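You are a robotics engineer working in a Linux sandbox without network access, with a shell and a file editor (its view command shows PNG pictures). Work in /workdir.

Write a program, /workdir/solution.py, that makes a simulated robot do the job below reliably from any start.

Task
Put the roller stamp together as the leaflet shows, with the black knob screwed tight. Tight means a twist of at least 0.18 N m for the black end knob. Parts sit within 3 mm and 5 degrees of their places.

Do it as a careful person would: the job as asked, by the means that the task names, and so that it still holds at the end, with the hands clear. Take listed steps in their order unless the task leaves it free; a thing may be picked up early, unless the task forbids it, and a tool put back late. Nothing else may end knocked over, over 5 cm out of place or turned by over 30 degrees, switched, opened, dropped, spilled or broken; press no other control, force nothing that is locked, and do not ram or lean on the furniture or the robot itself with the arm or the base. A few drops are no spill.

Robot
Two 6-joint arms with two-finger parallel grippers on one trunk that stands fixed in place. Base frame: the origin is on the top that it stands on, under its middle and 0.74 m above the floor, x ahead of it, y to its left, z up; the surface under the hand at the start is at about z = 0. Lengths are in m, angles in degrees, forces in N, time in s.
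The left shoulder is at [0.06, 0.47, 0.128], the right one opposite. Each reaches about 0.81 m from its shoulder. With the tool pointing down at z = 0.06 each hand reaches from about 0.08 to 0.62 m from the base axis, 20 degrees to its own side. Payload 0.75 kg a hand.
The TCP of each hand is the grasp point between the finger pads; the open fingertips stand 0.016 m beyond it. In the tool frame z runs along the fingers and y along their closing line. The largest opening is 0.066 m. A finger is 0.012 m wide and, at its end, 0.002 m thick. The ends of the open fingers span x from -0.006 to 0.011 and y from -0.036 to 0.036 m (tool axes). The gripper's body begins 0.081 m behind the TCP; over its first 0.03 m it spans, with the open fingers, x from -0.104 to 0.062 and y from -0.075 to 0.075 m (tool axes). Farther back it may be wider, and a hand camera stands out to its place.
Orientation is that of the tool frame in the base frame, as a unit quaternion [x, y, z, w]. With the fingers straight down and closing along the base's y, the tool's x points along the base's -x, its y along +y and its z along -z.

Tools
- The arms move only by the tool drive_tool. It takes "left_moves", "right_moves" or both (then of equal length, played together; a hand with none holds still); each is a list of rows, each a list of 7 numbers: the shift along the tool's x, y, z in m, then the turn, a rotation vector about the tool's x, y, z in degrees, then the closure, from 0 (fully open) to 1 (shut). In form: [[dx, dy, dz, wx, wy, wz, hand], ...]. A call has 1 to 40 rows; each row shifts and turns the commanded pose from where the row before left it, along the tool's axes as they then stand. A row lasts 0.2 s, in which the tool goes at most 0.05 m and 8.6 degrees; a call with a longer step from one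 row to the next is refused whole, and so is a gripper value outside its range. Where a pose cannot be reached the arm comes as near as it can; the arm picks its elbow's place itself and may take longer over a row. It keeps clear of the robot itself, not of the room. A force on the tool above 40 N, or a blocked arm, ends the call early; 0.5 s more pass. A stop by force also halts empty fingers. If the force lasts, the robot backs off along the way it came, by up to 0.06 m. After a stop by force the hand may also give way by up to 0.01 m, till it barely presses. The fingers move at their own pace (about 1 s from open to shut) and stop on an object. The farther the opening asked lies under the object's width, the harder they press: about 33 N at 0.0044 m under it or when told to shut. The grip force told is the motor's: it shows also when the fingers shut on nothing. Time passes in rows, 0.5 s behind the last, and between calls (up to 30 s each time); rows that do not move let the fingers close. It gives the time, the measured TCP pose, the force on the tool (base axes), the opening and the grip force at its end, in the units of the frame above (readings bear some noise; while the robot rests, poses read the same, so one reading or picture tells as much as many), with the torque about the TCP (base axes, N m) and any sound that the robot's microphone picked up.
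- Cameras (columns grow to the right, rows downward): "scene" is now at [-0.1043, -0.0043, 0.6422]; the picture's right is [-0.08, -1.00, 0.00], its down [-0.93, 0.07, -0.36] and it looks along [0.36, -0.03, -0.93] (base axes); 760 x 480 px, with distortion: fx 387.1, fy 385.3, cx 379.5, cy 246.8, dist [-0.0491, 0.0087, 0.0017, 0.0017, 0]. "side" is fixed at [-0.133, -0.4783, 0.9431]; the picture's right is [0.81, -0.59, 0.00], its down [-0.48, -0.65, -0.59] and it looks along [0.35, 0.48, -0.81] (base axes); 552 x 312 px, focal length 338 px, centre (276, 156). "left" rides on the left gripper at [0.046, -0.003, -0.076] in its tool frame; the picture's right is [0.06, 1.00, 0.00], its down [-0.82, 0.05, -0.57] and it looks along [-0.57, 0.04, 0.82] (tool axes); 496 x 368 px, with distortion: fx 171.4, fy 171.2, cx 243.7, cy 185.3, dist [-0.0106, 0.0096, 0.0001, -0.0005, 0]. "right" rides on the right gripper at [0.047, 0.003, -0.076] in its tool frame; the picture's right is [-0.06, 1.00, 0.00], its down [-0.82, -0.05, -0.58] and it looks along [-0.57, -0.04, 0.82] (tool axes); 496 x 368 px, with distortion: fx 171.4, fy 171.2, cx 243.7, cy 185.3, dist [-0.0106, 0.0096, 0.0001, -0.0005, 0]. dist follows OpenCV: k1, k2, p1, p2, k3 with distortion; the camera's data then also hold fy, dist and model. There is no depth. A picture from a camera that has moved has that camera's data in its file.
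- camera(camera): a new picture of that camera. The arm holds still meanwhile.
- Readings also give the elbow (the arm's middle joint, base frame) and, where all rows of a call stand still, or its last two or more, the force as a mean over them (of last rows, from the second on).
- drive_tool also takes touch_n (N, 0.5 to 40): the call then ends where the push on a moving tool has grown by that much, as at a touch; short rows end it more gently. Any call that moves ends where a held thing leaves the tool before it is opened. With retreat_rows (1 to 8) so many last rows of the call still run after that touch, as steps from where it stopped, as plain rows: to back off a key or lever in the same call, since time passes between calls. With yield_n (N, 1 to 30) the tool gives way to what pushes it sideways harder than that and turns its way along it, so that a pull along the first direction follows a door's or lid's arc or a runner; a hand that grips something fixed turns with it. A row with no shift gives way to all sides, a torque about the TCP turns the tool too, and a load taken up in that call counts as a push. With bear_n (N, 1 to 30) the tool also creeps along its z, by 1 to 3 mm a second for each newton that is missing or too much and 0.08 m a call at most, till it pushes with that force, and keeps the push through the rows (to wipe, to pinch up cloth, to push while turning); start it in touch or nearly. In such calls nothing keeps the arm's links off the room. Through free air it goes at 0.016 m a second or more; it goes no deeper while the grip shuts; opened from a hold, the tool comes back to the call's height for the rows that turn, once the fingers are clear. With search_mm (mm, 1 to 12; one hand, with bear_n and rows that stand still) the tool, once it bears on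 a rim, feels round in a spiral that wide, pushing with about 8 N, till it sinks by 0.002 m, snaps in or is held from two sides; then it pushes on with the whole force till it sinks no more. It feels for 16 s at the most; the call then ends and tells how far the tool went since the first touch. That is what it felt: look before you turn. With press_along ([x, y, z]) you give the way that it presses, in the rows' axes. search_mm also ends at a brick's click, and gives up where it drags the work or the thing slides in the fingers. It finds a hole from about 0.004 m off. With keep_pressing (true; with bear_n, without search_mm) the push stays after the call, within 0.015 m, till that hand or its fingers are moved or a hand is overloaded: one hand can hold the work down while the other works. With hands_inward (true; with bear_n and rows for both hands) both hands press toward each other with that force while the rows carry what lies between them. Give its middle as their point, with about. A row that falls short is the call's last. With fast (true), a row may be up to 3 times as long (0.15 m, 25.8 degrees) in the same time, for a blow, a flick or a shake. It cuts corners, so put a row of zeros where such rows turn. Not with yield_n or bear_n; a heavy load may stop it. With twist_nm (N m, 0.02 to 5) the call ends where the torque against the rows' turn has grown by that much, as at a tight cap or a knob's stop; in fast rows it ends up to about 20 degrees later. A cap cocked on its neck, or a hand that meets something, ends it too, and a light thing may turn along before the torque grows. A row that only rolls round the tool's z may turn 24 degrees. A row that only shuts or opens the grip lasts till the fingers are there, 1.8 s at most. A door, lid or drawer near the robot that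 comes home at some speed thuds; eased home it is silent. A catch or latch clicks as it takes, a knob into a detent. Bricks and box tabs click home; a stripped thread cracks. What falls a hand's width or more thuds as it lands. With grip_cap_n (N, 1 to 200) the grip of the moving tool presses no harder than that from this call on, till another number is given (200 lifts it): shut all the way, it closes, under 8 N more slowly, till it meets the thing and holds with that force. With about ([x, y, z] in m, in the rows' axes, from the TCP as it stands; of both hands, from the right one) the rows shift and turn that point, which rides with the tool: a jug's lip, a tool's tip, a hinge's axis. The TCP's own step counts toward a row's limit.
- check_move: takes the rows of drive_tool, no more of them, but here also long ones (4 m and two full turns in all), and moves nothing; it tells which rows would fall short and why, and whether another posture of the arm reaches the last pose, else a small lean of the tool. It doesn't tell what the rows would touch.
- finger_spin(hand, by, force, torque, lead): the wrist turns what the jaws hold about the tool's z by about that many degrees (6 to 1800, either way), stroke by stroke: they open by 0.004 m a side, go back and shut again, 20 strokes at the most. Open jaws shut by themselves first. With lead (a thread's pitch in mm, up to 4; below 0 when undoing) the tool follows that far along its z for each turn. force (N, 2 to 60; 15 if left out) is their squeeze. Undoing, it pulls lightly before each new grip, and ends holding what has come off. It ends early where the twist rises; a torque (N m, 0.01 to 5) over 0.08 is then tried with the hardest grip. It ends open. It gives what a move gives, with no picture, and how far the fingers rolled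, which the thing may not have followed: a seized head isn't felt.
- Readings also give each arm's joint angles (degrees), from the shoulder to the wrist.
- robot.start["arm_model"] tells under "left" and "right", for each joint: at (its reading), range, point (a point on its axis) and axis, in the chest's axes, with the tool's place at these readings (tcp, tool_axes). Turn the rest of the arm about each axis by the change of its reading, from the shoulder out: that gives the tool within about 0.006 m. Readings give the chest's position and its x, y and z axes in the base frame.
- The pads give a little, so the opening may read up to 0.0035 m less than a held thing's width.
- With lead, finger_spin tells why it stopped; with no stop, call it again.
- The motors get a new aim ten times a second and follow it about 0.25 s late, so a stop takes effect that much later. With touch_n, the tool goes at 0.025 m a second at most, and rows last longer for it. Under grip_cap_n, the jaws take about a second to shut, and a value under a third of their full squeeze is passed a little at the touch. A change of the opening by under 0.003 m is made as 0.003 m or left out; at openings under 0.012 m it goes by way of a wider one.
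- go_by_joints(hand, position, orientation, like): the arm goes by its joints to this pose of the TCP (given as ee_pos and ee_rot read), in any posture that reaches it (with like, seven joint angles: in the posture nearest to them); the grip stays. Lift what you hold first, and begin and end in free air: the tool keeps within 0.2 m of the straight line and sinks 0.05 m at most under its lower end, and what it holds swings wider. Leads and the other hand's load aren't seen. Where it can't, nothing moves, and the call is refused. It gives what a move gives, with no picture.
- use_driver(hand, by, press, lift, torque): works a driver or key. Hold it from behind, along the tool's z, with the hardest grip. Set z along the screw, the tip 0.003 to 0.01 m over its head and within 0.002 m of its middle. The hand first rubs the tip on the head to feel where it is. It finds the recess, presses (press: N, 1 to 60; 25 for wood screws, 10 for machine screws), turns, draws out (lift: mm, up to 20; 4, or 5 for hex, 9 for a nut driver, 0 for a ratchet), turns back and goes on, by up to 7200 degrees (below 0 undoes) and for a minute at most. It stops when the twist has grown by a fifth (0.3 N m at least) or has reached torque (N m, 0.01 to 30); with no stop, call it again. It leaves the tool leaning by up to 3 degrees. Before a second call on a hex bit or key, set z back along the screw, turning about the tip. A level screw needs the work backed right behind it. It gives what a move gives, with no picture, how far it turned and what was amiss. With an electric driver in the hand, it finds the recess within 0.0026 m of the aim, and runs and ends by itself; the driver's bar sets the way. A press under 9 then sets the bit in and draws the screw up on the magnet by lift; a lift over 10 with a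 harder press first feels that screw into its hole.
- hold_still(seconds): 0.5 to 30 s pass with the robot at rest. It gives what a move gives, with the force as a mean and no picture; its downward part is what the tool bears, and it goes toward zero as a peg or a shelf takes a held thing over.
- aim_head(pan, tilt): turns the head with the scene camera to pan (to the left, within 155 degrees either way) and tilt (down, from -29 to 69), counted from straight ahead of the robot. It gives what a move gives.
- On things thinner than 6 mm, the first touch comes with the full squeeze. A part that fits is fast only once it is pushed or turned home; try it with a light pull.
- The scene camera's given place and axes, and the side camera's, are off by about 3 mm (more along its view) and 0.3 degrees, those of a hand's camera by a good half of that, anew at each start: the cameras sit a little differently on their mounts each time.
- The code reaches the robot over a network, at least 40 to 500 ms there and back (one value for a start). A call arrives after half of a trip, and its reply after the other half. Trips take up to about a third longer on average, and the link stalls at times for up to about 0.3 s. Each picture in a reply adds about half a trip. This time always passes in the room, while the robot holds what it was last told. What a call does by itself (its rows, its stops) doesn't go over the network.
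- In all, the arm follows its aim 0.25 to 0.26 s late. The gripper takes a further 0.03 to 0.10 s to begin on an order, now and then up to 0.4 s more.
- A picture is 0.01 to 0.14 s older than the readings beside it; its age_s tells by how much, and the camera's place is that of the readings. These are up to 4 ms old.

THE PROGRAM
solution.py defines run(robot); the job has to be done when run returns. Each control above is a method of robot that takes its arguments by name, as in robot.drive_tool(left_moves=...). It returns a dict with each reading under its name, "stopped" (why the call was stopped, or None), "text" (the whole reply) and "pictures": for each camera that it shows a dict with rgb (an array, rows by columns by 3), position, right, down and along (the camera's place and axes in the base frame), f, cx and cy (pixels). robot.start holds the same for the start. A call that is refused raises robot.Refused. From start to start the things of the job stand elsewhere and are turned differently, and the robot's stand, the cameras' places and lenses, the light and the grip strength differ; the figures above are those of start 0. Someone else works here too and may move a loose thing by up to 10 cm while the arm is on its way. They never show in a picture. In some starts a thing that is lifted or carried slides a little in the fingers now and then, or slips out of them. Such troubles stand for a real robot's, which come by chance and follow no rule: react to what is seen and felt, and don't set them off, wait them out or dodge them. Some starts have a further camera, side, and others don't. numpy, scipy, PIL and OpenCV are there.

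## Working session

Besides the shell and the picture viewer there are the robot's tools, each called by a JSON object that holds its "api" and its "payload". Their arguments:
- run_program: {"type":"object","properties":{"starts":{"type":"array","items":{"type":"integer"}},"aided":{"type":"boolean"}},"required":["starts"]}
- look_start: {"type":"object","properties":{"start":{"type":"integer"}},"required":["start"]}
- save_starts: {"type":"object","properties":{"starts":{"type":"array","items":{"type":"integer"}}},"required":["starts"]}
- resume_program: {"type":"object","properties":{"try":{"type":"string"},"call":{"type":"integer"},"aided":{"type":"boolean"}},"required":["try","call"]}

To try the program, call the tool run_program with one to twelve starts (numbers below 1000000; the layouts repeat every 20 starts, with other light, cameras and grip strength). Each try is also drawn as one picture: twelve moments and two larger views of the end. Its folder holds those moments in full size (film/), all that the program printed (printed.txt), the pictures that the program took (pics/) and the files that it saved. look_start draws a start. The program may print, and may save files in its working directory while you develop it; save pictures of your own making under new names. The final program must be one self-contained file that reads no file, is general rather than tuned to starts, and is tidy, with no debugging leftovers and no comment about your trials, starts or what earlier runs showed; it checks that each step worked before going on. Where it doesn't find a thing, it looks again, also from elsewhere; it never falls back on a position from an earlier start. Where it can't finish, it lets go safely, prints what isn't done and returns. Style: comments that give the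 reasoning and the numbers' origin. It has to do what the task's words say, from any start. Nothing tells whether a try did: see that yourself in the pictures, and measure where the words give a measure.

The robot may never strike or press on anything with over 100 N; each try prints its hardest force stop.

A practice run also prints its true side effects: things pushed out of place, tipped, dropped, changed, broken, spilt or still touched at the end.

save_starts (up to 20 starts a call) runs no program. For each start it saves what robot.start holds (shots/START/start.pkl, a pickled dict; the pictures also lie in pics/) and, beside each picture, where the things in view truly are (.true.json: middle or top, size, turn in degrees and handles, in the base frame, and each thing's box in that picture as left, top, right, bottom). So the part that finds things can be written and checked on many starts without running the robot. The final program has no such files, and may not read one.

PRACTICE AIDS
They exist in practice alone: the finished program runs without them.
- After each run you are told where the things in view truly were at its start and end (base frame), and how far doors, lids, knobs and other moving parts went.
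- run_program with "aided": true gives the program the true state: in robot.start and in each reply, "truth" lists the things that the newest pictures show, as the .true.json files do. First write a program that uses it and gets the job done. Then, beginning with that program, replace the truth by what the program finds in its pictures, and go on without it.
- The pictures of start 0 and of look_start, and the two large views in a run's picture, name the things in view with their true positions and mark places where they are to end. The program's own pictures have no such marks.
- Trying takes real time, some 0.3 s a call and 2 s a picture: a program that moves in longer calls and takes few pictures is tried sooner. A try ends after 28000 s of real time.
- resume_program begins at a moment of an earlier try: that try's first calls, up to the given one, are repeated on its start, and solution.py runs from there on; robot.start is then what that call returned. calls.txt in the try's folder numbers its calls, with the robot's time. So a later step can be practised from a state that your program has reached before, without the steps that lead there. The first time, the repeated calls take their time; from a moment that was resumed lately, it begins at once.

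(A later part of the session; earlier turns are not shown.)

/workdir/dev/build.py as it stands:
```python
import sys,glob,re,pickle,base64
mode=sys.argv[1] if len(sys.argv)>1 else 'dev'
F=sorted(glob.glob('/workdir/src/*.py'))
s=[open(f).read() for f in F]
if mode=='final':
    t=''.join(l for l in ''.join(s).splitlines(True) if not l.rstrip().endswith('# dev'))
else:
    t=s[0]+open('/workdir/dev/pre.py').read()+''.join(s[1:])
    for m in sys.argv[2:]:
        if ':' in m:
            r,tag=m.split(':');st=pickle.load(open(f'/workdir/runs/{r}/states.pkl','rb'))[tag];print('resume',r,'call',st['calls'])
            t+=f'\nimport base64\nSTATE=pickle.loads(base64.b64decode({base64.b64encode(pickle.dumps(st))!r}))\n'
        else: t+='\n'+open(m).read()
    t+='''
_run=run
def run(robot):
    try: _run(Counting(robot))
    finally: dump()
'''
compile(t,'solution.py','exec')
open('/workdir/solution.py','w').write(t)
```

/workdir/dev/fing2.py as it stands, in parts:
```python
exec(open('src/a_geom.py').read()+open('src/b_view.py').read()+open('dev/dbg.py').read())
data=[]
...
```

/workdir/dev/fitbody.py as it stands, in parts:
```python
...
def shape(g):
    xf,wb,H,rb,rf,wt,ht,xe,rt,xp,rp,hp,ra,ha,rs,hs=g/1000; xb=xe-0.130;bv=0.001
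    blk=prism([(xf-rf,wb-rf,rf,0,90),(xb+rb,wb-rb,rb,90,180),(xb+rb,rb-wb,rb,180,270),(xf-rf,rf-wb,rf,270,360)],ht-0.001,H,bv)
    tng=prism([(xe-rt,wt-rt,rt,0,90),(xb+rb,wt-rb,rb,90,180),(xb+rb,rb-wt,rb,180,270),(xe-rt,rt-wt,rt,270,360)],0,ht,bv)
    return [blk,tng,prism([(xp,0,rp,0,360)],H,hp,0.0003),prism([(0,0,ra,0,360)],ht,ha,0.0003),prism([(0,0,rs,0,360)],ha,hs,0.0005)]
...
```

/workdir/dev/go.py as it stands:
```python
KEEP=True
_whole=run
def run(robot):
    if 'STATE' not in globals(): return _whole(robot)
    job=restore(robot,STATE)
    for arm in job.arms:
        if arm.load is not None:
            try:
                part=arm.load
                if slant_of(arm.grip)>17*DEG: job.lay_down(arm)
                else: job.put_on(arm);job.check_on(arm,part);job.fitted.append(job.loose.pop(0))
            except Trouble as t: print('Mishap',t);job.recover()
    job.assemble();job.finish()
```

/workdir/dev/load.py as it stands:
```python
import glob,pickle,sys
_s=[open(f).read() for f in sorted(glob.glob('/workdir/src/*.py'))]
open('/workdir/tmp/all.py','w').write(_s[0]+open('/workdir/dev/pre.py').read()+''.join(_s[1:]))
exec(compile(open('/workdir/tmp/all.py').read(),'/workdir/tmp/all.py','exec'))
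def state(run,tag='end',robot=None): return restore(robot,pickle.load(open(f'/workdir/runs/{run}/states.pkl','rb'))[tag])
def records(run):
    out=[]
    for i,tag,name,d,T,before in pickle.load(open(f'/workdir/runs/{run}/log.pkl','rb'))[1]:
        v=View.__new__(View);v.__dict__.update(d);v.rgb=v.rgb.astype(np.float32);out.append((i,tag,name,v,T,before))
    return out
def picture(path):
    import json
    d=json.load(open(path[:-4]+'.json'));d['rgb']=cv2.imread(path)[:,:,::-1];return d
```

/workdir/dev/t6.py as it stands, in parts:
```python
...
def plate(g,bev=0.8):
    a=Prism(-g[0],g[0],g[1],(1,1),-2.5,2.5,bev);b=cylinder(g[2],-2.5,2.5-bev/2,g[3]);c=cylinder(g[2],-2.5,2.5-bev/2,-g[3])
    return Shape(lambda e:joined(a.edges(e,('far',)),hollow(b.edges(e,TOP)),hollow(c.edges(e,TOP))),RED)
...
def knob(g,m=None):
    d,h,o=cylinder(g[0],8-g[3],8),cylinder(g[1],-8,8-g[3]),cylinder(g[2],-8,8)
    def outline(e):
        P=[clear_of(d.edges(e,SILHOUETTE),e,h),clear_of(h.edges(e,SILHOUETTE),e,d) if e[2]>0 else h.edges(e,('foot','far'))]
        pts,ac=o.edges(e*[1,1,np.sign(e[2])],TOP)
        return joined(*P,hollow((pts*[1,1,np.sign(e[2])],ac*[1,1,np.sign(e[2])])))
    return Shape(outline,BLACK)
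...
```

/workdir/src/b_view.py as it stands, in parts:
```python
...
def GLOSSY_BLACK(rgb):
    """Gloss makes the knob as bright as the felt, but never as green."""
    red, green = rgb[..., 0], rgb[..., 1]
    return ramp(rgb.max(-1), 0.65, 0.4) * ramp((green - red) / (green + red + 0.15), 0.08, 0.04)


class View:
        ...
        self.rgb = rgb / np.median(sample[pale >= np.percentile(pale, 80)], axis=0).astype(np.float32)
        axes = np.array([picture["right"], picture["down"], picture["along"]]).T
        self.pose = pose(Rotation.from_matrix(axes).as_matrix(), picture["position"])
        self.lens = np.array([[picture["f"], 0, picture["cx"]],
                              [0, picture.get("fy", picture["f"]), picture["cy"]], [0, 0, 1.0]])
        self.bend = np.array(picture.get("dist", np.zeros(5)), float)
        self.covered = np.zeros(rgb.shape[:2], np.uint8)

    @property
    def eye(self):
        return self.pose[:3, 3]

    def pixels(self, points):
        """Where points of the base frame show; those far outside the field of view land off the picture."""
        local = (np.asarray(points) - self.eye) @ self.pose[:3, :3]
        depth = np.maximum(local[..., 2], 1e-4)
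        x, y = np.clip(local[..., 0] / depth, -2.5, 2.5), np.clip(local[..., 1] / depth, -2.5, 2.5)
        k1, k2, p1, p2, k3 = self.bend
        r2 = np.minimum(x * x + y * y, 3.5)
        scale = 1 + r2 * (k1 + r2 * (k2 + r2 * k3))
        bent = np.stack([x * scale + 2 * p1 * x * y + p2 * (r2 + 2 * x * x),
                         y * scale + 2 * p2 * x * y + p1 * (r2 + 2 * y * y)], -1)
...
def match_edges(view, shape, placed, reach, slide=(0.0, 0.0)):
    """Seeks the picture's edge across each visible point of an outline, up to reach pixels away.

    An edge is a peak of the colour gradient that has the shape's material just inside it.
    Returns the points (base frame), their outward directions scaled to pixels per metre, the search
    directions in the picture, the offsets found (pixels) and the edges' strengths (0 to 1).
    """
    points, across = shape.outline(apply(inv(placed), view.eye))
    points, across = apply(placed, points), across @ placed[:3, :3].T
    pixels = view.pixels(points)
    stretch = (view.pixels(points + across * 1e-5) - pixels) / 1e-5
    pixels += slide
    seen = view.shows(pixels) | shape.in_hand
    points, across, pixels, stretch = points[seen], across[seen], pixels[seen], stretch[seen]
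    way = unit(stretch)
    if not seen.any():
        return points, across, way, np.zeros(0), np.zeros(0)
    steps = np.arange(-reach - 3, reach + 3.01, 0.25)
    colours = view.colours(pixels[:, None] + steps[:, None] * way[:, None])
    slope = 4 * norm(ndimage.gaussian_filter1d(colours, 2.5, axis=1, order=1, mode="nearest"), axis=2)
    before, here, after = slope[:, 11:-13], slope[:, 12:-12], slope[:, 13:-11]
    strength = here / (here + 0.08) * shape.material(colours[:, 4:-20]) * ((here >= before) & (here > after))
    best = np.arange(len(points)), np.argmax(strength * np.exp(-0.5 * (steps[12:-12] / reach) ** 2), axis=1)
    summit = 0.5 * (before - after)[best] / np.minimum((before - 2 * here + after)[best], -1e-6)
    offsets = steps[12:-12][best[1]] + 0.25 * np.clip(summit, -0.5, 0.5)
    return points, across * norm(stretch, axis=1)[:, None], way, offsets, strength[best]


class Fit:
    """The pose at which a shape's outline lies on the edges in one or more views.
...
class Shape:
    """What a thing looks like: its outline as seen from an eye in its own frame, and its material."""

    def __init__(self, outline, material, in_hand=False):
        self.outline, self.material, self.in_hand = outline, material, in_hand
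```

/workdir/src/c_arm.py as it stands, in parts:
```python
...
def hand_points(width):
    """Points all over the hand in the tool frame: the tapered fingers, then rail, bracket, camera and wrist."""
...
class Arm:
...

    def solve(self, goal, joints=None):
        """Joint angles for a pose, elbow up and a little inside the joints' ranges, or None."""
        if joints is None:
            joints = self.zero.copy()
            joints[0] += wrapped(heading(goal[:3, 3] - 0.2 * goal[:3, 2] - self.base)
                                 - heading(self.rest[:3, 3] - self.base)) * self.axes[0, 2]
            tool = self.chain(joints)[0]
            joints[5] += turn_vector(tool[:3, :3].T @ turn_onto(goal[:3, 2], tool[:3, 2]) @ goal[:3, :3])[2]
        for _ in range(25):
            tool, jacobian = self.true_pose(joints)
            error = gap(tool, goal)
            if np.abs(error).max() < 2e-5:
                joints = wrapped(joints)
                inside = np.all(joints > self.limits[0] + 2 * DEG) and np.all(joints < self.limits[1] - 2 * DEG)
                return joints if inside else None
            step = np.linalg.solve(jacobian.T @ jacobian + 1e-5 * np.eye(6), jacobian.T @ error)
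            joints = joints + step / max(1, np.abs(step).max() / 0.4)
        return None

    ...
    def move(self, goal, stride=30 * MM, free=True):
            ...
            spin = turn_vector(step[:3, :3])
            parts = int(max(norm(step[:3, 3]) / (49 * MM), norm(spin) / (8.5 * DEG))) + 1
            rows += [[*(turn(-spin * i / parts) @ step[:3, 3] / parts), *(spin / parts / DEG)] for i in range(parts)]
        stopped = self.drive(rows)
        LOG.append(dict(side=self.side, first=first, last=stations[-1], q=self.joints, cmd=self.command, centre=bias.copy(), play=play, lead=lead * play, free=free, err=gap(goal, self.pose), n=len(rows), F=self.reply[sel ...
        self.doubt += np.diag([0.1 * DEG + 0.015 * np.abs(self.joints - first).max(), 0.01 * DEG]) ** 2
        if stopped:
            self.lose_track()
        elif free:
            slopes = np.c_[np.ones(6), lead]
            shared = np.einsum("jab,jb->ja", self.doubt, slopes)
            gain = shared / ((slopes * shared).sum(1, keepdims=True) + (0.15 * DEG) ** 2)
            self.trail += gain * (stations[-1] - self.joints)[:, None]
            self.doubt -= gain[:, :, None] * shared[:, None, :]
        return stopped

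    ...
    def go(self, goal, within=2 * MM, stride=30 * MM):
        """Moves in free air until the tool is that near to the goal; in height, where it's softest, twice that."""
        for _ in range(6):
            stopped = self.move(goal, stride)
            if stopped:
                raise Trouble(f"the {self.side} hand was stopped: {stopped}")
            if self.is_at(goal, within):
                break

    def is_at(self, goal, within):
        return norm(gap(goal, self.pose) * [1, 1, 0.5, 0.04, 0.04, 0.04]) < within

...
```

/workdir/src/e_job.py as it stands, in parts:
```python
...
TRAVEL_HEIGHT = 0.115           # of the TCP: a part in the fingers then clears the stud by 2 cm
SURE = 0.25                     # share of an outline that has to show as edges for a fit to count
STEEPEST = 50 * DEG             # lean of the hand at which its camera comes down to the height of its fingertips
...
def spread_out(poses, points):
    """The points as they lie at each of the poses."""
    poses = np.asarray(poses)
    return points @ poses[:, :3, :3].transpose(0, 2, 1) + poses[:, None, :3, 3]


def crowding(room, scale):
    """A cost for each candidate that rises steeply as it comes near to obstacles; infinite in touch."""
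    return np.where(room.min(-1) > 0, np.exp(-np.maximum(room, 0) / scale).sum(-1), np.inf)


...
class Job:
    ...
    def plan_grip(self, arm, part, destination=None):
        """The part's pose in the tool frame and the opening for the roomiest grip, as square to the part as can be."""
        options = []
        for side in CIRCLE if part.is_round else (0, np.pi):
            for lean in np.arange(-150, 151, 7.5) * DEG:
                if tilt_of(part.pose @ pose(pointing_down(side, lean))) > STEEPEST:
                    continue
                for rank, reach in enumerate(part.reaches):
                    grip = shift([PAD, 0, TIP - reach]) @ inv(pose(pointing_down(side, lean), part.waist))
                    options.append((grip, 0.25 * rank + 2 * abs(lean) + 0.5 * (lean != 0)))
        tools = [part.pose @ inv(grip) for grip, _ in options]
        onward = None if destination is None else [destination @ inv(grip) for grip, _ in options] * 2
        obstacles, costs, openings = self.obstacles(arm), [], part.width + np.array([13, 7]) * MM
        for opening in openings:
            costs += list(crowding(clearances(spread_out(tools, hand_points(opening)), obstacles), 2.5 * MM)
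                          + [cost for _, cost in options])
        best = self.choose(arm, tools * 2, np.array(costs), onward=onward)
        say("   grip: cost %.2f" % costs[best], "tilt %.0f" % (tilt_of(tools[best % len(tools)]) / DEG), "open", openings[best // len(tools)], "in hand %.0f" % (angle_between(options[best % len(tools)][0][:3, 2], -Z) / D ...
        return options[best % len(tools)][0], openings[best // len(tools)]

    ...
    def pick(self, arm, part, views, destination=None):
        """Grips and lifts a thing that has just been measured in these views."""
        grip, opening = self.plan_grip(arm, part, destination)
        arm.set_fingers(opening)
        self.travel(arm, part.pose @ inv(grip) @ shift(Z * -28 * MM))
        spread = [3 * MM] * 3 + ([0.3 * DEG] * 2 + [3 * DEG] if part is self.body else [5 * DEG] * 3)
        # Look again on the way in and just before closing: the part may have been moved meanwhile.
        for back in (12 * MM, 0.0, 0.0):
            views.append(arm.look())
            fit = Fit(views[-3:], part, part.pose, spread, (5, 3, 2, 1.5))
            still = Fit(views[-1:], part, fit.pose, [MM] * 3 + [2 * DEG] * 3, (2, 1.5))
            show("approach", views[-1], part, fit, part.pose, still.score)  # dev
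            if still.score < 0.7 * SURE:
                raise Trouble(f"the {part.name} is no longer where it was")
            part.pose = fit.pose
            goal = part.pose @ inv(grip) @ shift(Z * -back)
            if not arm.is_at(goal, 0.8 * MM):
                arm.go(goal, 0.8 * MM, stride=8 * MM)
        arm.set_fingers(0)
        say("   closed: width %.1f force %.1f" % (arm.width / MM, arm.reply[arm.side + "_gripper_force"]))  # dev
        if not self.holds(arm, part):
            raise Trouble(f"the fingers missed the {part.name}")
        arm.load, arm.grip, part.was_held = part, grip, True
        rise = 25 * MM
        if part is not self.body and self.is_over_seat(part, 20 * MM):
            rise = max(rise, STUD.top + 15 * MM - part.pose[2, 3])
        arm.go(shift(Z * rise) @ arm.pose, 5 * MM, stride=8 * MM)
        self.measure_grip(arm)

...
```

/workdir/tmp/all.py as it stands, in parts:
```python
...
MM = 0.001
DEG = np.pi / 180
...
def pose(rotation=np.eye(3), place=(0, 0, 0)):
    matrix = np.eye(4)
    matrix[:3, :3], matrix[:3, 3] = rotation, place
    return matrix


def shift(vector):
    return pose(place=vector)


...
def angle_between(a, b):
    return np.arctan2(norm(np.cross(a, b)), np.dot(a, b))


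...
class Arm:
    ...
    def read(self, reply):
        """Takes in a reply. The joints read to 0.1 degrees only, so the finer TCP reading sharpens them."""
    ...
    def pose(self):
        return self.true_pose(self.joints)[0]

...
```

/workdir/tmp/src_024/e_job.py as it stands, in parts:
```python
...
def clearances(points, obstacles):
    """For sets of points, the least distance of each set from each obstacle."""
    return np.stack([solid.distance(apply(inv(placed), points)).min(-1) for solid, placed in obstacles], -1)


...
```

```bash
cd /workdir && python - <<'E'
import re
p='src/b_view.py';s=open(p).read()
s=s.replace("strength = here / (here + 0.08) *","strength = here / (here + shape.contrast) *")
s=s.replace('''    """What a thing looks like: its outline as seen from an eye in its own frame, and its material."""

    def __init__(self, outline, material, in_hand=False):
        self.outline, self.material, self.in_hand = outline, material, in_hand''','''    """What a thing looks like: its outline as seen from an eye in its own frame, and its material.

    An edge counts half if its colour changes by the contrast per pixel. The knob shows faintly on the dark felt.
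    """

    def __init__(self, outline, material, in_hand=False):
        self.outline, self.material, self.in_hand = outline, material, in_hand
        self.contrast = KNEE if material is GLOSSY_BLACK else 0.08''')
open(p,'w').write(s)
E
cat > dev/t11.py <<'E'
exec(open('/workdir/dev/load.py').read())
KNEE=0.08
for run in ('028_start6','028_start5','024_start4','024_start17'):
    job=state(run,'end');R=records(run)
    for k,(i,tag,name,v,T,before) in enumerate(R):
        if name=='knob' and tag in('first','second') or name=='knob' and tag=='approach' and R[k-1][1]!='approach':
            views=[R[k-1][3],v] if tag=='second' else [v]
            o=[]
            for knee in (0.08,0.05,0.03,0.02):
                job.knob.contrast=knee
                f=Fit(views,job.knob,T,[8*MM]*3+[25*DEG]*3,(3,2,1.5));o.append('%.2f (%.1f %3.0f)'%(f.score,f.pose[2,3]/MM,angle_between(f.pose[:3,2],Z)/DEG))
            print(run,i,tag,(T[:3,3]/MM).round(),*o)
E
python dev/t11.py
```

```text
028_start6 130 first [ 194. -363.    9.] 0.67 (8.9 179) 0.74 (8.9 179) 0.80 (8.9 179) 0.83 (9.0 179)
028_start6 131 second [ 194. -364.    9.] 0.56 (8.8 179) 0.62 (8.8 179) 0.68 (8.8 180) 0.71 (8.8 180)
028_start6 132 approach [ 194. -363.    8.] 0.59 (8.5 179) 0.65 (8.5 179) 0.70 (8.4 179) 0.73 (8.3 179)
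028_start6 137 first [ 241. -232.   18.] 0.25 (17.8  84) 0.30 (17.8  84) 0.35 (17.7  84) 0.38 (17.7  84)
028_start6 138 second [ 240. -232.   23.] 0.26 (23.1  88) 0.31 (23.1  88) 0.36 (23.1  88) 0.38 (23.1  88)
028_start6 139 first [ 241. -232.   19.] 0.21 (19.8  89) 0.25 (19.7  89) 0.29 (19.4  89) 0.32 (19.5  89)
028_start6 140 second [ 240. -232.   22.] 0.25 (22.6  88) 0.30 (22.6  88) 0.34 (22.6  88) 0.37 (22.5  88)
028_start6 141 first [ 241. -231.   18.] 0.23 (18.4  94) 0.28 (18.1  94) 0.33 (18.1  94) 0.37 (18.1  93)
028_start6 142 second [ 240. -232.   23.] 0.25 (23.4  88) 0.30 (23.4  88) 0.35 (23.4  88) 0.38 (23.4  88)
028_start6 143 first [ 241. -231.   17.] 0.25 (17.3  96) 0.30 (17.2  96) 0.34 (18.4  97) 0.38 (18.7  97)
028_start6 144 second [ 240. -233.   23.] 0.23 (22.9  89) 0.29 (22.9  89) 0.32 (22.9  89) 0.35 (22.9  89)
028_start6 145 first [ 241. -231.   17.] 0.24 (17.2  96) 0.29 (17.2  96) 0.34 (17.5  95) 0.38 (16.9  96)
028_start6 146 second [ 240. -232.   22.] 0.24 (22.6  89) 0.29 (22.6  89) 0.33 (22.7  88) 0.36 (22.7  88)
028_start6 147 first [  22. -371.   17.] 0.22 (17.6  99) 0.27 (17.7  99) 0.32 (17.7  99) 0.37 (17.6  99)
028_start6 148 first [  95. -371.   17.] 0.23 (16.2  99) 0.19 (15.7  99) 0.21 (15.7  99) 0.23 (15.8  99)
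028_start6 149 first [207. -27.  66.] 0.08 (65.3  51) 0.09 (65.3  51) 0.11 (65.4  54) 0.12 (65.4  55)
028_start6 150 first [ 20. -41.  11.] 0.10 (9.2  19) 0.10 (10.5  26) 0.13 (9.6  25) 0.17 (9.0  28)
028_start6 151 first [ 239. -234.   18.] 0.27 (18.7  91) 0.33 (18.6  91) 0.38 (18.7  91) 0.41 (18.6  91)
028_start6 152 second [ 240. -234.   24.] 0.24 (24.2  83) 0.29 (24.2  83) 0.34 (24.1  83) 0.38 (24.1  83)
028_start6 153 first [ 238. -233.   17.] 0.28 (17.0  93) 0.34 (16.9  93) 0.40 (16.8  93) 0.44 (16.7  93)
028_start6 154 second [ 240. -233.   23.] 0.20 (23.1  89) 0.25 (23.1  89) 0.31 (23.0  89) 0.34 (23.0  89)
028_start6 155 first [ 103. -376.   16.] 0.24 (17.0  78) 0.27 (16.3  78) 0.30 (15.9  78) 0.33 (15.9  78)
028_start6 156 first [ 239. -232.   19.] 0.34 (19.9  92) 0.42 (19.9  92) 0.51 (19.9  92) 0.57 (19.9  92)
028_start6 157 second [ 240. -232.   23.] 0.22 (22.4  91) 0.29 (22.5  90) 0.34 (22.4  90) 0.38 (22.5  90)
028_start6 158 first [ 157. -433.   17.] 0.19 (17.9  84) 0.22 (17.7  84) 0.25 (17.6  84) 0.21 (16.7  84)
028_start6 159 first [ 241. -232.   19.] 0.23 (18.4  89) 0.28 (18.3  89) 0.32 (18.3  89) 0.35 (18.3  89)
028_start6 160 second [ 240. -233.   22.] 0.23 (22.5  90) 0.28 (23.0  88) 0.33 (23.0  88) 0.37 (23.1  88)
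028_start6 161 first [ 241. -231.   16.] 0.23 (17.4  95) 0.28 (17.4  94) 0.33 (17.2  95) 0.36 (17.2  95)
028_start6 162 second [ 240. -232.   23.] 0.24 (23.1  88) 0.30 (23.1  88) 0.35 (23.1  89) 0.38 (23.1  89)
028_start6 163 first [  22. -371.   15.] 0.21 (15.2  98) 0.26 (15.2  98) 0.31 (15.4  98) 0.41 (15.3  98)
028_start6 164 first [  98. -374.   16.] 0.23 (16.7  84) 0.26 (16.8  84) 0.29 (16.9  84) 0.32 (17.0  84)
028_start6 165 first [207. -27.  66.] 0.08 (65.5  53) 0.09 (65.5  54) 0.10 (65.6  54) 0.11 (65.6  54)
028_start6 166 first [ 16. -41.  17.] 0.19 (15.6 105) 0.24 (15.4 105) 0.29 (14.7 105) 0.33 (15.1 105)
028_start6 167 first [ 239. -234.   18.] 0.28 (17.7  92) 0.34 (17.7  92) 0.39 (17.7  92) 0.43 (17.7  92)
028_start6 168 second [ 240. -233.   23.] 0.25 (22.9  89) 0.31 (22.9  89) 0.36 (23.0  89) 0.39 (23.1  89)
028_start6 169 approach [ 240. -233.   23.] 0.24 (23.0  93) 0.28 (23.0  94) 0.30 (23.0  94) 0.33 (23.0  93)
028_start6 174 first [ 241. -231.   19.] 0.45 (19.1   1) 0.53 (19.2   1) 0.62 (19.3   1) 0.67 (19.3   1)
028_start6 175 second [ 241. -230.   19.] 0.32 (19.0   0) 0.39 (19.0   1) 0.45 (19.1   0) 0.51 (19.0   1)
028_start6 176 approach [ 241. -230.   19.] 0.31 (15.0   7) 0.38 (15.1   7) 0.45 (17.8   8) 0.50 (18.0   6)
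028_start5 132 first [ 254. -168.   15.] 0.49 (14.2  92) 0.55 (14.3  92) 0.60 (14.1  92) 0.63 (14.1  92)
028_start5 133 second [ 254. -169.   13.] 0.53 (12.8  91) 0.57 (12.7  91) 0.62 (12.7  91) 0.64 (12.7  91)
028_start5 134 approach [ 254. -169.   13.] 0.59 (14.8  90) 0.66 (14.9  90) 0.71 (15.0  90) 0.75 (15.1  90)
028_start5 139 first [ 170. -236.   19.] 0.49 (18.8   3) 0.58 (18.9   3) 0.66 (19.1   3) 0.71 (19.3   2)
028_start5 140 second [ 170. -235.   17.] 0.43 (17.5   3) 0.50 (17.5   2) 0.57 (17.6   2) 0.62 (17.6   3)
028_start5 141 approach [ 170. -235.   17.] 0.40 (19.4   1) 0.46 (18.8   1) 0.53 (18.8   1) 0.57 (18.5   2)
024_start4 137 first [ 355. -297.   16.] 0.44 (16.5  89) 0.50 (16.4  89) 0.55 (16.4  89) 0.59 (15.3  89)
024_start4 138 second [ 355. -298.   14.] 0.45 (14.4  90) 0.47 (14.4  90) 0.51 (14.4  90) 0.56 (14.4  90)
024_start4 139 approach [ 355. -298.   15.] 0.53 (16.3  89) 0.60 (16.5  90) 0.66 (16.6  90) 0.70 (16.7  90)
024_start4 144 first [ 260. -227.   13.] 0.18 (13.2  87) 0.23 (13.1  87) 0.28 (12.7  87) 0.32 (13.0  87)
024_start4 145 first [ 255. -225.   19.] 0.43 (19.8   1) 0.51 (19.8   1) 0.60 (19.9   1) 0.63 (19.7   2)
024_start4 146 second [ 255. -223.   17.] 0.38 (17.3   6) 0.47 (17.5   6) 0.53 (17.5   7) 0.57 (17.5   6)
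024_start4 147 approach [ 255. -224.   17.] 0.30 (16.9   7) 0.36 (16.6   7) 0.41 (16.5   7) 0.46 (16.4   7)
024_start4 148 first [ 255. -225.   25.] 0.45 (25.7 175) 0.54 (25.7 175) 0.62 (25.7 175) 0.67 (25.7 175)
024_start4 149 second [ 256. -224.   24.] 0.31 (23.6 172) 0.37 (23.6 172) 0.44 (23.6 172) 0.48 (23.6 172)
024_start4 150 approach [ 256. -224.   23.] 0.34 (24.5 179) 0.39 (24.5 179) 0.44 (24.5 179) 0.46 (24.6 179)
024_start4 155 first [ 273. -216.   19.] 0.37 (19.6   2) 0.44 (19.6   2) 0.54 (19.9   4) 0.58 (19.8   1)
024_start4 156 second [ 273. -217.   17.] 0.36 (17.4   1) 0.43 (17.4   1) 0.50 (17.6   1) 0.55 (17.5   0)
024_start4 157 approach [ 273. -217.   18.] 0.42 (18.7   1) 0.50 (18.9   1) 0.60 (19.0   0) 0.61 (19.1   1)
024_start17 128 first [ 294. -360.   14.] 0.09 (13.3 177) 0.12 (12.9 176) 0.16 (13.2 176) 0.19 (13.4 177)
024_start17 129 first [ 288. -348.   18.] 0.38 (18.4   5) 0.46 (18.9   7) 0.56 (18.5   7) 0.62 (18.4   7)
024_start17 130 second [ 287. -347.   18.] 0.36 (18.0   1) 0.43 (18.2   3) 0.51 (18.1   1) 0.56 (18.1   1)
024_start17 131 approach [ 287. -347.   18.] 0.33 (17.6   2) 0.40 (17.5   2) 0.48 (17.6   3) 0.53 (17.6   3)
024_start17 195 first [ 224. -286.   23.] 0.39 (23.7 176) 0.47 (23.7 176) 0.55 (23.7 176) 0.61 (23.8 176)
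024_start17 196 second [ 224. -286.   19.] 0.33 (18.8   2) 0.40 (18.9   2) 0.48 (18.8   2) 0.53 (18.9   2)
024_start17 197 approach [ 224. -286.   18.] 0.32 (19.4   2) 0.39 (19.4   2) 0.46 (19.4   2) 0.51 (19.6   2)
```

```bash
cd /workdir && cat > dev/t12.py <<'E'
import pickle,glob,numpy as np
for run in sorted(glob.glob('runs/02[248]*')):
    L,_=pickle.load(open(f'{run}/log.pkl','rb'))
    for side in('left','right'):
        f=np.array([l['F'][2] for l in L if l['free'] and l['side']==side])
        if len(f): print(run,side,len(f),np.percentile(f,[1,10,50,90,95,98,100]).round(1))
E
python dev/t12.py
```

```text
runs/024_start0 left 301 [-5.5 -4.6 -0.8  2.9  3.4  3.7  4.2]
runs/024_start0 right 369 [-5.1 -3.7 -0.8  2.7  3.   3.4  4.1]
runs/024_start17 left 152 [-5.  -4.1 -0.4  2.7  2.8  3.1  3.6]
runs/024_start17 right 290 [-5.5 -4.2 -0.5  3.   3.4  4.   7.1]
runs/024_start4 left 147 [-5.2 -4.1 -0.9  2.7  3.1  3.3  3.8]
runs/024_start4 right 238 [-4.8 -3.7 -0.6  2.5  2.8  3.1  3.5]
runs/028_start5 left 143 [-5.5 -4.4 -0.5  2.8  3.4  3.8  4.6]
runs/028_start5 right 204 [-4.8 -3.9 -0.4  2.8  3.2  3.3  3.6]
runs/028_start6 left 145 [-5.3 -4.  -0.7  2.7  3.   3.3  7.3]
runs/028_start6 right 317 [-5.1 -4.4 -0.5  3.3  5.2 11.2 20.9]
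```

```bash
cd /workdir && python - <<'E'
def sub(p,a,b,n=1):
    s=open(p).read();assert s.count(a)>=1,(p,a);assert n is None or s.count(a)==n,(s.count(a),a);open(p,'w').write(s.replace(a,b))
sub('src/b_view.py','KNEE if','0.03 if')
sub('src/c_arm.py','''    def solve(self, goal, joints=None):''','''    @property
    def has_landed(self):
        """The joints' friction reads as up to 5 N upward; more means that the hand rests on something."""
        return self.reply[self.side + "_ft_force"][2] > 6

    def solve(self, goal, joints=None):''')
sub('src/c_arm.py','        elif free:\n','        elif free and not self.has_landed:\n')
sub('src/c_arm.py','''            if self.is_at(goal, within):
                break''','''            if self.is_at(goal, within) or self.has_landed:
                break''')
sub('src/c_arm.py','"""Moves in free air until the tool is that near to the goal; in height, where it\'s softest, twice that."""','"""Moves until the tool is that near to the goal (in height, where it\'s softest, twice that) or has landed."""')
sub('src/e_job.py','''def crowding(room, scale):
    """A cost for each candidate that rises steeply as it comes near to obstacles; infinite in touch."""
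    return np.where(room.min(-1) > 0, np.exp(-np.maximum(room, 0) / scale).sum(-1), np.inf)''','''def crowding(room, scale, overlap=0.0):
    """A cost for each candidate that rises steeply as it comes near to obstacles; infinite beyond that overlap."""
    return np.where(room.min(-1) > -overlap, np.exp(-np.maximum(room, -overlap) / scale).sum(-1), np.inf)''')
sub('src/e_job.py','''            costs += list(crowding(clearances(spread_out(tools, hand_points(opening)), obstacles), 2.5 * MM)
                          + [cost for _, cost in options])''','''            # The hand needs room on its way in, too. The arm is soft enough for a fingertip to brush something.
            points = np.vstack([hand_points(opening), hand_points(opening) - Z * RUN_UP])
            costs += list(crowding(clearances(spread_out(tools, points), obstacles), 2.5 * MM, 1.5 * MM)
                          + [cost for _, cost in options])''')
sub('src/e_job.py','shift(Z * -28 * MM)','shift(Z * -RUN_UP)')
sub('src/e_job.py','''SURE = 0.25 ''','''RUN_UP = 28 * MM                # from where the fingers come straight in: the thickest part, and some room
SURE = 0.25 ''')
E
cat > dev/t10.py <<'E'
exec(open('/workdir/dev/load.py').read())
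run='028_start6'
R={r[0]:r for r in records(run)}
job=state(run,'step 16');arm=job.right
job.knob.pose=R[138][4];arm.joints=R[138][3].joints
t=time.time();grip,op=job.plan_grip(arm,job.knob);print(time.time()-t)
job=state(run,'step 11');arm=job.right
for i in (101,112,114,116):
    job.plate.pose=R[i][4];grip,op=job.plan_grip(arm,job.plate);print(grip[:3,3]/MM)
E
python dev/t10.py
```

```text
   grip: cost 2.53 tilt 36 open 0.0388 in hand 52
0.3612935543060303
   grip: cost 3.12 tilt 16 open 0.0388 in hand 0
[ 3.  0. 16.]
   grip: cost 3.08 tilt 17 open 0.0388 in hand 0
[ 3.  0. 16.]
   grip: cost 3.14 tilt 17 open 0.0388 in hand 0
[ 3.  0. 16.]
   grip: cost 2.73 tilt 17 open 0.0388 in hand 0
[ 3.  0. 16.]
```

```bash
cd /workdir && python dev/build.py dev dev/go.py
```

```text
(no output)
```

{"api": "run_program", "payload": {"starts": [16,19,11,14], "aided": true}}

```text
start 16: the program ran to its end; ended at 854 s after 553 calls; force stops 0; side effects: none; picture: runs/029_start16/film.png
truly, at the start (base frame, m): roller stamp body middle [0.27, 0.058, 0.036], turned 51.0 degrees; teal dot wheel middle [0.183, 0.258, 0.015], turned -18.0 degrees; white spacer middle [0.235, -0.181, 0.013], turned -163.0 degrees; yellow star wheel middle [0.271, 0.327, 0.015], turned 145.0 degrees; white spacer middle [0.164, -0.263, 0.012], turned -27.0 degrees; pink heart wheel middle [0.196, 0.342, 0.015], turned 82.0 degrees; side plate middle [0.337, -0.194, 0.014], turned -144.0 degrees; black end knob middle [0.272, -0.093, 0.012], turned -25.0 degrees; wheel board middle [0.268, 0.317, 0.005], turned -94.0 degrees; spacer board middle [0.238, -0.192, 0.009], turned -112.0 degrees
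truly, at the end (base frame, m): roller stamp body middle [0.211, 0.033, 0.036], turned -86.0 degrees; teal dot wheel middle [0.214, -0.015, 0.01], turned 94.0 degrees; white spacer middle [0.215, -0.015, 0.02], turned -112.0 degrees; yellow star wheel middle [0.215, -0.016, 0.03], turned -57.0 degrees; white spacer middle [0.214, -0.015, 0.04], turned 22.0 degrees; pink heart wheel middle [0.214, -0.015, 0.05], turned 44.0 degrees; side plate middle [0.213, 0.013, 0.059], turned -86.0 degrees; black end knob middle [0.208, -0.175, 0.008], turned -59.0 degrees; wheel board middle [0.267, 0.317, 0.005], turned -94.0 degrees
d [ 0.61  0.04 -0.47 -0.02 -0.    0.37] | [0.64 2.   0.78 0.2  0.2  0.41]
  [134] seated side plate score 0.42 n 175 at [211.51  11.93  59.65] tilt 1.8 | err [-1.49 -1.07  0.65] true tilt 0 yaw err -0.0 | moved [ 0.14 -0.    0.24  1.7  -0.47 -0.08]
#### mark step 16 call 476 time 618.4
   find knob [(0.77, [272.0, -97.0])]
  [135] first knob score 0.42 n 95 at [269.5  -95.21  13.26] tilt 86.7 | err [-2.5  -2.21  1.26] true tilt 90
  [136] second knob score 0.57 n 186 at [269.54 -94.77  13.31] tilt 90.9 | err [-2.46 -1.77  1.31] true tilt 90
   grip: cost 2.66 tilt 38 open 0.0388 in hand 52
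   grip: cost 2.66 tilt 38 open 0.0388 in hand 52
  [137] approach knob score 0.59 n 281 at [269.72 -94.3   13.44] tilt 89.7 | err [-2.28 -1.3   1.44] true tilt 90 | moved [ 0.17  0.47  0.13  0.57 -1.61  0.16] | 0.67
  [138] approach knob score 0.65 n 281 at [269.69 -94.05  13.99] tilt 89.1 | err [-2.31 -1.05  1.99] true tilt 90 | moved [-0.03  0.25  0.56 -0.16 -1.72  0.51] | 0.66
  [139] approach knob score 0.63 n 283 at [269.74 -93.8   15.46] tilt 89.0 | err [-2.26 -0.8   3.46] true tilt 90 | moved [ 0.05  0.25  1.46  0.23  0.33 -0.11] | 0.52
   closed: width 24.8 force 29.4
   flipped 0.31
  [140] held  score 0.42 n 95 at [ 5.27 -0.07 10.81] tilt 127.3 | moved [-0.03 -0.07  0.24  0.31  0.16 -0.21]
#### mark put knob 17 call 497 time 641.8
   flipped 0.30
  [141] held  score 0.50 n 95 at [ 5.4  -0.05 10.62] tilt 126.7 | moved [ 0.13  0.01 -0.19 -0.1   0.61  0.18]
#### mark step 18 call 517 time 688.7
   find knob []
  [142] first knob score 0.00 n 0 at [ 214.56 -176.44   53.45] tilt 41.6 | err [ 6.56 -1.44 45.45] true tilt 0
Mishap: the right hand has no free way to [ 0.36 -0.47  0.22].
Mishap: the right hand has no free way to [ 0.36 -0.47  0.22].
Mishap: the right hand has no free way to [ 0.36 -0.47  0.22].
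Mishap: the right hand has no free way to [ 0.36 -0.47  0.22].
Mishap: the right hand has no free way to [ 0.36 -0.47  0.22].
Mishap: the right hand has no free way to [ 0.36 -0.47  0.22].
Mishap: the right hand has no free way to [ 0.36 -0.47  0.22].
Mishap: the right hand has no free way to [ 0.36 -0.47  0.22].
Mishap: the right hand has no free way to [ 0.36 -0.47  0.22].
Mishap: the right hand has no free way to [ 0.36 -0.47  0.22].
Mishap: the right hand has no free way to [ 0.36 -0.47  0.22].
While clearing the right hand: the right hand has no free way to [ 0.36 -0.47  0.22].
Not done: still to go on, in this order: knob.
#### mark end call 553 time 854.0

start 19: the program ran to its end; ended at 1062 s after 698 calls; force stops 0; side effects: none; picture: runs/029_start19/film.png
truly, at the start (base frame, m): roller stamp body middle [0.17, 0.05, 0.036], turned 167.0 degrees; teal dot wheel middle [0.243, 0.225, 0.015], turned 85.0 degrees; white spacer middle [0.314, -0.258, 0.01], turned 168.0 degrees; yellow star wheel middle [0.232, 0.333, 0.015], turned 43.0 degrees; white spacer middle [0.135, -0.192, 0.013], turned -60.0 degrees; pink heart wheel middle [0.147, 0.299, 0.015], turned 121.0 degrees; side plate middle [0.257, -0.106, 0.015], turned -63.0 degrees; black end knob middle [0.121, -0.283, 0.011], turned -149.0 degrees; spacer board middle [0.204, -0.183, 0.009], turned -79.0 degrees; wheel board middle [0.205, 0.248, 0.005], turned -87.0 degrees
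truly, at the end (base frame, m): roller stamp body middle [0.209, 0.045, 0.036], turned -88.0 degrees; teal dot wheel middle [0.211, -0.002, 0.01], turned 119.0 degrees; white spacer middle [0.211, -0.003, 0.04], turned -123.0 degrees; yellow star wheel middle [0.211, -0.002, 0.03], turned -66.0 degrees; white spacer middle [0.212, -0.002, 0.02], turned -15.0 degrees; pink heart wheel middle [0.211, -0.002, 0.05], turned 129.0 degrees; side plate middle [0.21, 0.026, 0.059], turned -87.0 degrees; black end knob middle [0.211, -0.003, 0.07], turned 51.0 degrees; wheel board middle [0.204, 0.251, 0.005], turned -87.0 degrees; spacer board middle [0.204, -0.182, 0.009], turned -79.0 degrees; roller stamp leaflet middle [0.467, 0.038, 0.133], turned -87.0 degrees
1.57  0.32 -0.1  -0.05  0.01]
   stroke 120 None [0.08, 0.1, 0.11] [-1.6, -8.0, 0.1] [215.66  -1.31  83.66]
  [170] knob knob score 0.56 n 86 at [215.54  -1.39  71.37] tilt 0.2 | err [ 2.54  0.61 -0.63] true tilt 0 | moved [-0.1  -0.56 -0.23  0.04  0.16 -0.  ]
   stroke 119 None [-0.05, 0.11, 0.11] [-0.3, -3.1, 2.4] [215.87  -1.41  82.52]
  [171] knob knob score 0.53 n 86 at [215.71  -1.29  71.01] tilt 0.1 | err [2.71 0.71 0.01] true tilt 0 | moved [-0.16 -1.07 -0.04 -0.06 -0.01 -0.01]
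   stroke 120 None [-0.08, 0.08, 0.11] [0.3, -0.5, 0.4] [216.15  -0.97  84.53]
  [172] knob knob score 0.55 n 79 at [216.09  -0.99  71.02] tilt 0.0 | err [ 3.09  1.01 -0.98] true tilt 0 | moved [-0.11 -0.39  0.35  0.01 -0.04 -0.01]
   stroke 119 None [0.26, -0.03, 0.13] [-2.3, -2.3, 0.3] [213.6    0.58  79.61]
  [173] knob knob score 0.53 n 80 at [213.23  -2.07  70.66] tilt 0.1 | err [ 2.23  0.93 -0.34] true tilt 0 | moved [-0.34 -1.   -0.03 -0.03  0.13 -0.01]
   stroke 119 None [0.05, 0.01, 0.14] [3.3, 6.9, 0.0] [212.84  -2.01  82.2 ]
  [174] knob knob score 0.56 n 86 at [212.53  -2.54  70.2 ] tilt 0.2 | err [2.53 0.46 0.2 ] true tilt 0 | moved [-0.3  -0.7  -0.13 -0.17  0.17 -0.  ]
   stroke 119 None [-0.13, 0.05, 0.07] [-1.3, -1.7, 1.3] [213.85  -1.27  82.74]
  [175] knob knob score 0.57 n 86 at [213.87  -2.15  69.75] tilt 0.1 | err [ 2.87 -0.15 -0.25] true tilt 0 | moved [ 0.02 -2.15 -0.11  0.03  0.14 -0.01]
   stroke 45 stopped in row 4 (right hand): the torque grew by the amount asked; the commanded pose is now the measured one [0.08, 0.0, -0.28] [0.6, 2.0, 0.3] [211.01  -0.89  80.44]
   tight: friction 0.09 [0.   0.   0.23 0.27 0.28 0.28] [0.0, 0.11, -0.12] 0.0244
  [176] body body score 0.58 n 69 at [213.98  -2.8    0.08] tilt 0.0 | err [ 3.34 -0.83  0.08] true tilt 0 yaw err 1.0 | moved [-4.98 -4.65 -0.07 -0.01  0.02 -0.69] | [2.15 0.42 0.89 0.2  0.19 1.23]
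  [177] body body score 0.58 n 71 at [213.43  -2.85   0.08] tilt 0.0 | err [ 2.79 -0.88  0.08] true tilt 0 yaw err 0.7 | moved [-0.55 -0.05  0.   -0.   -0.   -0.31] | [1.42 0.39 0.88 0.2  0.19 0.82]
  [178] seated side plate score 0.29 n 138 at [211.86  25.48  58.05] tilt 0.1 | err [ 1.86 -0.52 -0.95] true tilt 0 yaw err -0.0 | moved [-0.24 -0.23 -1.54 -0.1  -0.01  0.27]
  [179] seated knob score 0.62 n 86 at [213.38  -2.38  69.55] tilt 0.9 | err [ 2.38  0.62 -0.45] true tilt 0 | moved [-0.07  0.48 -0.53  0.78  0.39  0.03]
Done: the stamp is together, and the knob took 0.28 N m.
#### mark end call 698 time 1062.0

start 11: the program ran to its end; ended at 867 s after 603 calls; force stops 0; side effects: none; picture: runs/029_start11/film.png
truly, at the start (base frame, m): roller stamp body middle [0.262, 0.017, 0.036], turned -8.0 degrees; teal dot wheel middle [0.357, 0.204, 0.012], turned 170.0 degrees; white spacer middle [0.35, -0.217, 0.011], turned 44.0 degrees; yellow star wheel middle [0.307, 0.306, 0.015], turned 160.0 degrees; white spacer middle [0.209, -0.269, 0.013], turned -79.0 degrees; pink heart wheel middle [0.253, 0.221, 0.015], turned 97.0 degrees; side plate middle [0.281, -0.203, 0.017], turned 79.0 degrees; black end knob middle [0.284, -0.333, 0.017], turned 148.0 degrees; roller stamp leaflet middle [0.507, -0.041, 0.133], turned -91.0 degrees; spacer board middle [0.262, -0.254, 0.009], turned -79.0 degrees; wheel board middle [0.247, 0.283, 0.005], turned -77.0 degrees
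truly, at the end (base frame, m): roller stamp body middle [0.209, 0.026, 0.036], turned -86.0 degrees; teal dot wheel middle [0.213, -0.022, 0.01], turned -61.0 degrees; white spacer middle [0.213, -0.022, 0.04], turned -30.0 degrees; yellow star wheel middle [0.213, -0.021, 0.03], turned 137.0 degrees; white spacer middle [0.212, -0.022, 0.02], turned 1.0 degrees; pink heart wheel middle [0.213, -0.021, 0.05], turned -141.0 degrees; side plate middle [0.211, 0.007, 0.059], turned -85.0 degrees; black end knob middle [0.213, -0.022, 0.07], turned 5.0 degrees; wheel board middle [0.244, 0.282, 0.005], turned -77.0 degrees; spacer board middle [0.26, -0.255, 0.009], turned -79.0 degrees
| moved [-0.14 -0.61 -0.01 -0.08  0.12 -0.01]
   stroke 119 None [0.04, -0.04, 0.09] [0.5, 0.3, 0.0] [216.77 -19.31  84.64]
  [154] knob knob score 0.54 n 82 at [217.18 -20.44  72.22] tilt 0.0 | err [6.18 3.56 0.22] true tilt 1 | moved [ 0.39 -0.26  0.39 -0.01 -0.04 -0.01]
   stroke 119 None [0.04, 0.07, 0.15] [-1.0, 1.6, 0.1] [216.68 -20.11  83.18]
  [155] knob knob score 0.48 n 85 at [216.6  -21.08  71.77] tilt 0.1 | err [6.6  2.92 0.77] true tilt 1 | moved [-0.05 -0.89 -0.13 -0.03  0.1  -0.01]
   stroke 119 None [-0.12, 0.18, 0.12] [3.6, 3.9, 0.4] [216.68 -20.83  84.6 ]
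  [156] knob knob score 0.54 n 86 at [216.68 -20.95  71.33] tilt 0.1 | err [5.68 3.05 0.33] true tilt 1 | moved [-0.   -0.36 -0.11 -0.05  0.1  -0.  ]
   stroke 119 None [0.08, 0.13, 0.14] [0.7, 0.2, 0.0] [216.37 -20.42  86.33]
  [157] knob knob score 0.51 n 86 at [217.02 -20.85  71.15] tilt 0.2 | err [6.02 3.15 0.15] true tilt 1 | moved [ 0.65 -0.61  0.15  0.06  0.14 -0.01]
   stroke 120 None [-0.12, 0.21, 0.13] [1.0, 4.1, 2.8] [217.6  -19.52  81.91]
  [158] knob knob score 0.49 n 86 at [217.37 -20.6   70.73] tilt 0.1 | err [6.37 3.4  0.73] true tilt 1 | moved [-0.23 -0.88 -0.09  0.07  0.12 -0.01]
   stroke 119 None [-0.14, 0.17, 0.15] [0.4, -1.3, 2.2] [218.74 -19.52  82.41]
  [159] knob knob score 0.50 n 83 at [218.69 -20.24  70.26] tilt 0.2 | err [6.69 3.76 0.26] true tilt 1 | moved [ 0.02 -0.66 -0.13  0.14  0.11  0.  ]
   stroke 29 stopped in row 3 (right hand): the torque grew by the amount asked; the commanded pose is now the measured one [0.12, 0.02, -0.16] [0.3, 3.9, 1.8] [218.71 -20.11  82.6 ]
   tight: friction 0.10 [0.   0.   0.06 0.05 0.13 0.2  0.33 0.3 ] [-0.05, 0.05, -0.14] 0.0239
  [160] body body score 0.56 n 90 at [218.35 -18.92   0.15] tilt 0.0 | err [6.07 1.96 0.15] true tilt 0 yaw err 0.4 | moved [ 2.42  5.69 -0.21 -0.02  0.02  0.53] | [0.67 0.43 0.88 0.2  0.18 0.39]
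  [161] body body score 0.57 n 72 at [218.8  -18.87   0.07] tilt 0.0 | err [6.52 2.02 0.07] true tilt 0 yaw err 0.7 | moved [ 0.45  0.05 -0.08 -0.   -0.01  0.28] | [1.36 0.45 0.87 0.2  0.18 0.79]
  [162] seated side plate score 0.27 n 138 at [216.86   9.89  60.38] tilt 0.5 | err [5.86 2.89 1.38] true tilt 0 yaw err 0.0 | moved [ 0.39  0.26  0.81 -0.13 -0.5   0.35]
  [163] seated knob score 0.65 n 86 at [219.12 -18.32  69.74] tilt 0.2 | err [ 6.12  3.68 -0.26] true tilt 0 | moved [ 0.31  0.55 -0.33  0.16  0.04 -0.05]
Done: the stamp is together, and the knob took 0.28 N m.
#### mark end call 603 time 866.9

start 14: the program ran to its end; ended at 870 s after 612 calls; force stops 0; side effects: none; picture: runs/029_start14/film.png
truly, at the start (base frame, m): roller stamp body middle [0.173, 0.008, 0.036], turned -71.0 degrees; teal dot wheel middle [0.168, 0.155, 0.015], turned 126.0 degrees; white spacer middle [0.097, -0.307, 0.013], turned 97.0 degrees; yellow star wheel middle [0.112, 0.268, 0.015], turned 64.0 degrees; white spacer middle [0.178, -0.152, 0.011], turned -141.0 degrees; pink heart wheel middle [0.07, 0.188, 0.015], turned -3.0 degrees; side plate middle [0.268, -0.261, 0.01], turned 170.0 degrees; black end knob middle [0.18, -0.254, 0.017], turned -177.0 degrees; spacer board middle [0.169, -0.246, 0.009], turned -92.0 degrees; bearing board middle [0.4, 0.41, 0.689], turned -90.0 degrees
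truly, at the end (base frame, m): roller stamp body middle [0.171, 0.011, 0.036], turned -69.0 degrees; teal dot wheel middle [0.188, -0.034, 0.01], turned -81.0 degrees; white spacer middle [0.188, -0.034, 0.02], turned -79.0 degrees; yellow star wheel middle [0.188, -0.034, 0.03], turned -175.0 degrees; white spacer middle [0.189, -0.034, 0.04], turned -105.0 degrees; pink heart wheel middle [0.188, -0.033, 0.05], turned 149.0 degrees; side plate middle [0.178, -0.006, 0.059], turned -68.0 degrees; black end knob middle [0.188, -0.033, 0.07], turned 14.0 degrees; spacer board middle [0.168, -0.246, 0.009], turned -92.0 degrees; wheel board middle [0.154, 0.2, 0.005], turned -81.0 degrees
2  -0.11  0.08  0.23  0.  ]
   stroke 119 None [-0.02, 0.0, 0.11] [2.0, 4.3, 1.1] [191.01 -35.66  84.33]
  [149] knob knob score 0.56 n 86 at [190.94 -36.57  72.3 ] tilt 0.2 | err [ 0.94 -2.57  0.3 ] true tilt 1 | moved [-0.08 -0.32 -0.   -0.02  0.22 -0.  ]
   stroke 120 None [-0.03, 0.18, 0.12] [0.7, 4.5, 1.5] [189.98 -36.33  83.83]
  [150] knob knob score 0.56 n 86 at [189.54 -37.11  71.92] tilt 0.2 | err [ 0.54 -3.11  0.92] true tilt 1 | moved [-0.41 -0.04 -0.05  0.03  0.23  0.  ]
   stroke 120 None [0.1, 0.13, 0.12] [0.5, 1.3, -0.4] [190.1  -36.69  83.55]
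  [151] knob knob score 0.57 n 86 at [189.47 -37.28  71.73] tilt 0.1 | err [ 0.47 -3.28  0.73] true tilt 1 | moved [-0.6  -0.6   0.14 -0.03  0.11 -0.  ]
   stroke 119 None [-0.05, 0.07, 0.17] [1.1, 2.1, 1.3] [190.41 -37.14  83.03]
  [152] knob knob score 0.53 n 86 at [189.98 -37.5   71.45] tilt 0.1 | err [ 0.98 -3.5   0.45] true tilt 1 | moved [-0.36 -1.16  0.05  0.    0.05  0.01]
   stroke 119 None [0.02, 0.22, 0.1] [0.7, 3.6, -0.3] [190.2  -37.24  82.94]
  [153] knob knob score 0.54 n 86 at [189.92 -37.41  71.14] tilt 0.1 | err [ 0.92 -3.41  1.14] true tilt 1 | moved [-0.23 -0.82  0.02 -0.1   0.11 -0.02]
   stroke 119 None [-0.15, 0.01, 0.12] [3.4, 8.2, 0.2] [189.37 -37.56  81.98]
  [154] knob knob score 0.57 n 86 at [189.13 -37.37  70.78] tilt 0.1 | err [ 1.13 -3.37  0.78] true tilt 1 | moved [-0.24 -0.02 -0.03  0.02  0.11 -0.  ]
   stroke 28 stopped in row 3 (right hand): the torque grew by the amount asked; the commanded pose is now the measured one [-0.12, 0.08, -0.32] [0.5, 3.9, 1.5] [187.57 -37.27  83.3 ]
   tight: friction 0.07 [0.   0.   0.24 0.25 0.28 0.28] [-0.12, 0.09, -0.16] 0.0241
  [155] body body score 0.59 n 111 at [190.37 -36.24   0.36] tilt 0.1 | err [ 2.53 -3.37  0.36] true tilt 0 yaw err 1.2 | moved [-6.37  0.18  0.56  0.04 -0.08  0.69] | [0.28 0.31 0.84 0.19 0.17 0.16]
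  [156] body body score 0.58 n 112 at [190.35 -36.23   0.33] tilt 0.1 | err [ 2.51 -3.36  0.33] true tilt 0 yaw err 1.2 | moved [-0.02  0.01 -0.03 -0.   -0.   -0.01] | [0.28 0.31 0.85 0.19 0.17 0.16]
  [157] seated side plate score 0.35 n 136 at [179.71  -9.89  59.89] tilt 1.0 | err [ 1.71 -3.89  0.89] true tilt 0 yaw err -0.5 | moved [ 0.2  -0.09  0.04  0.91  0.18 -0.65]
  [158] seated knob score 0.66 n 81 at [189.47 -36.19  70.52] tilt 0.2 | err [ 1.47 -3.19  0.52] true tilt 0 | moved [-0.81  0.1   0.19  0.16  0.06 -0.21]
Done: the stamp is together, and the knob took 0.27 N m.
#### mark end call 612 time 870.2
```

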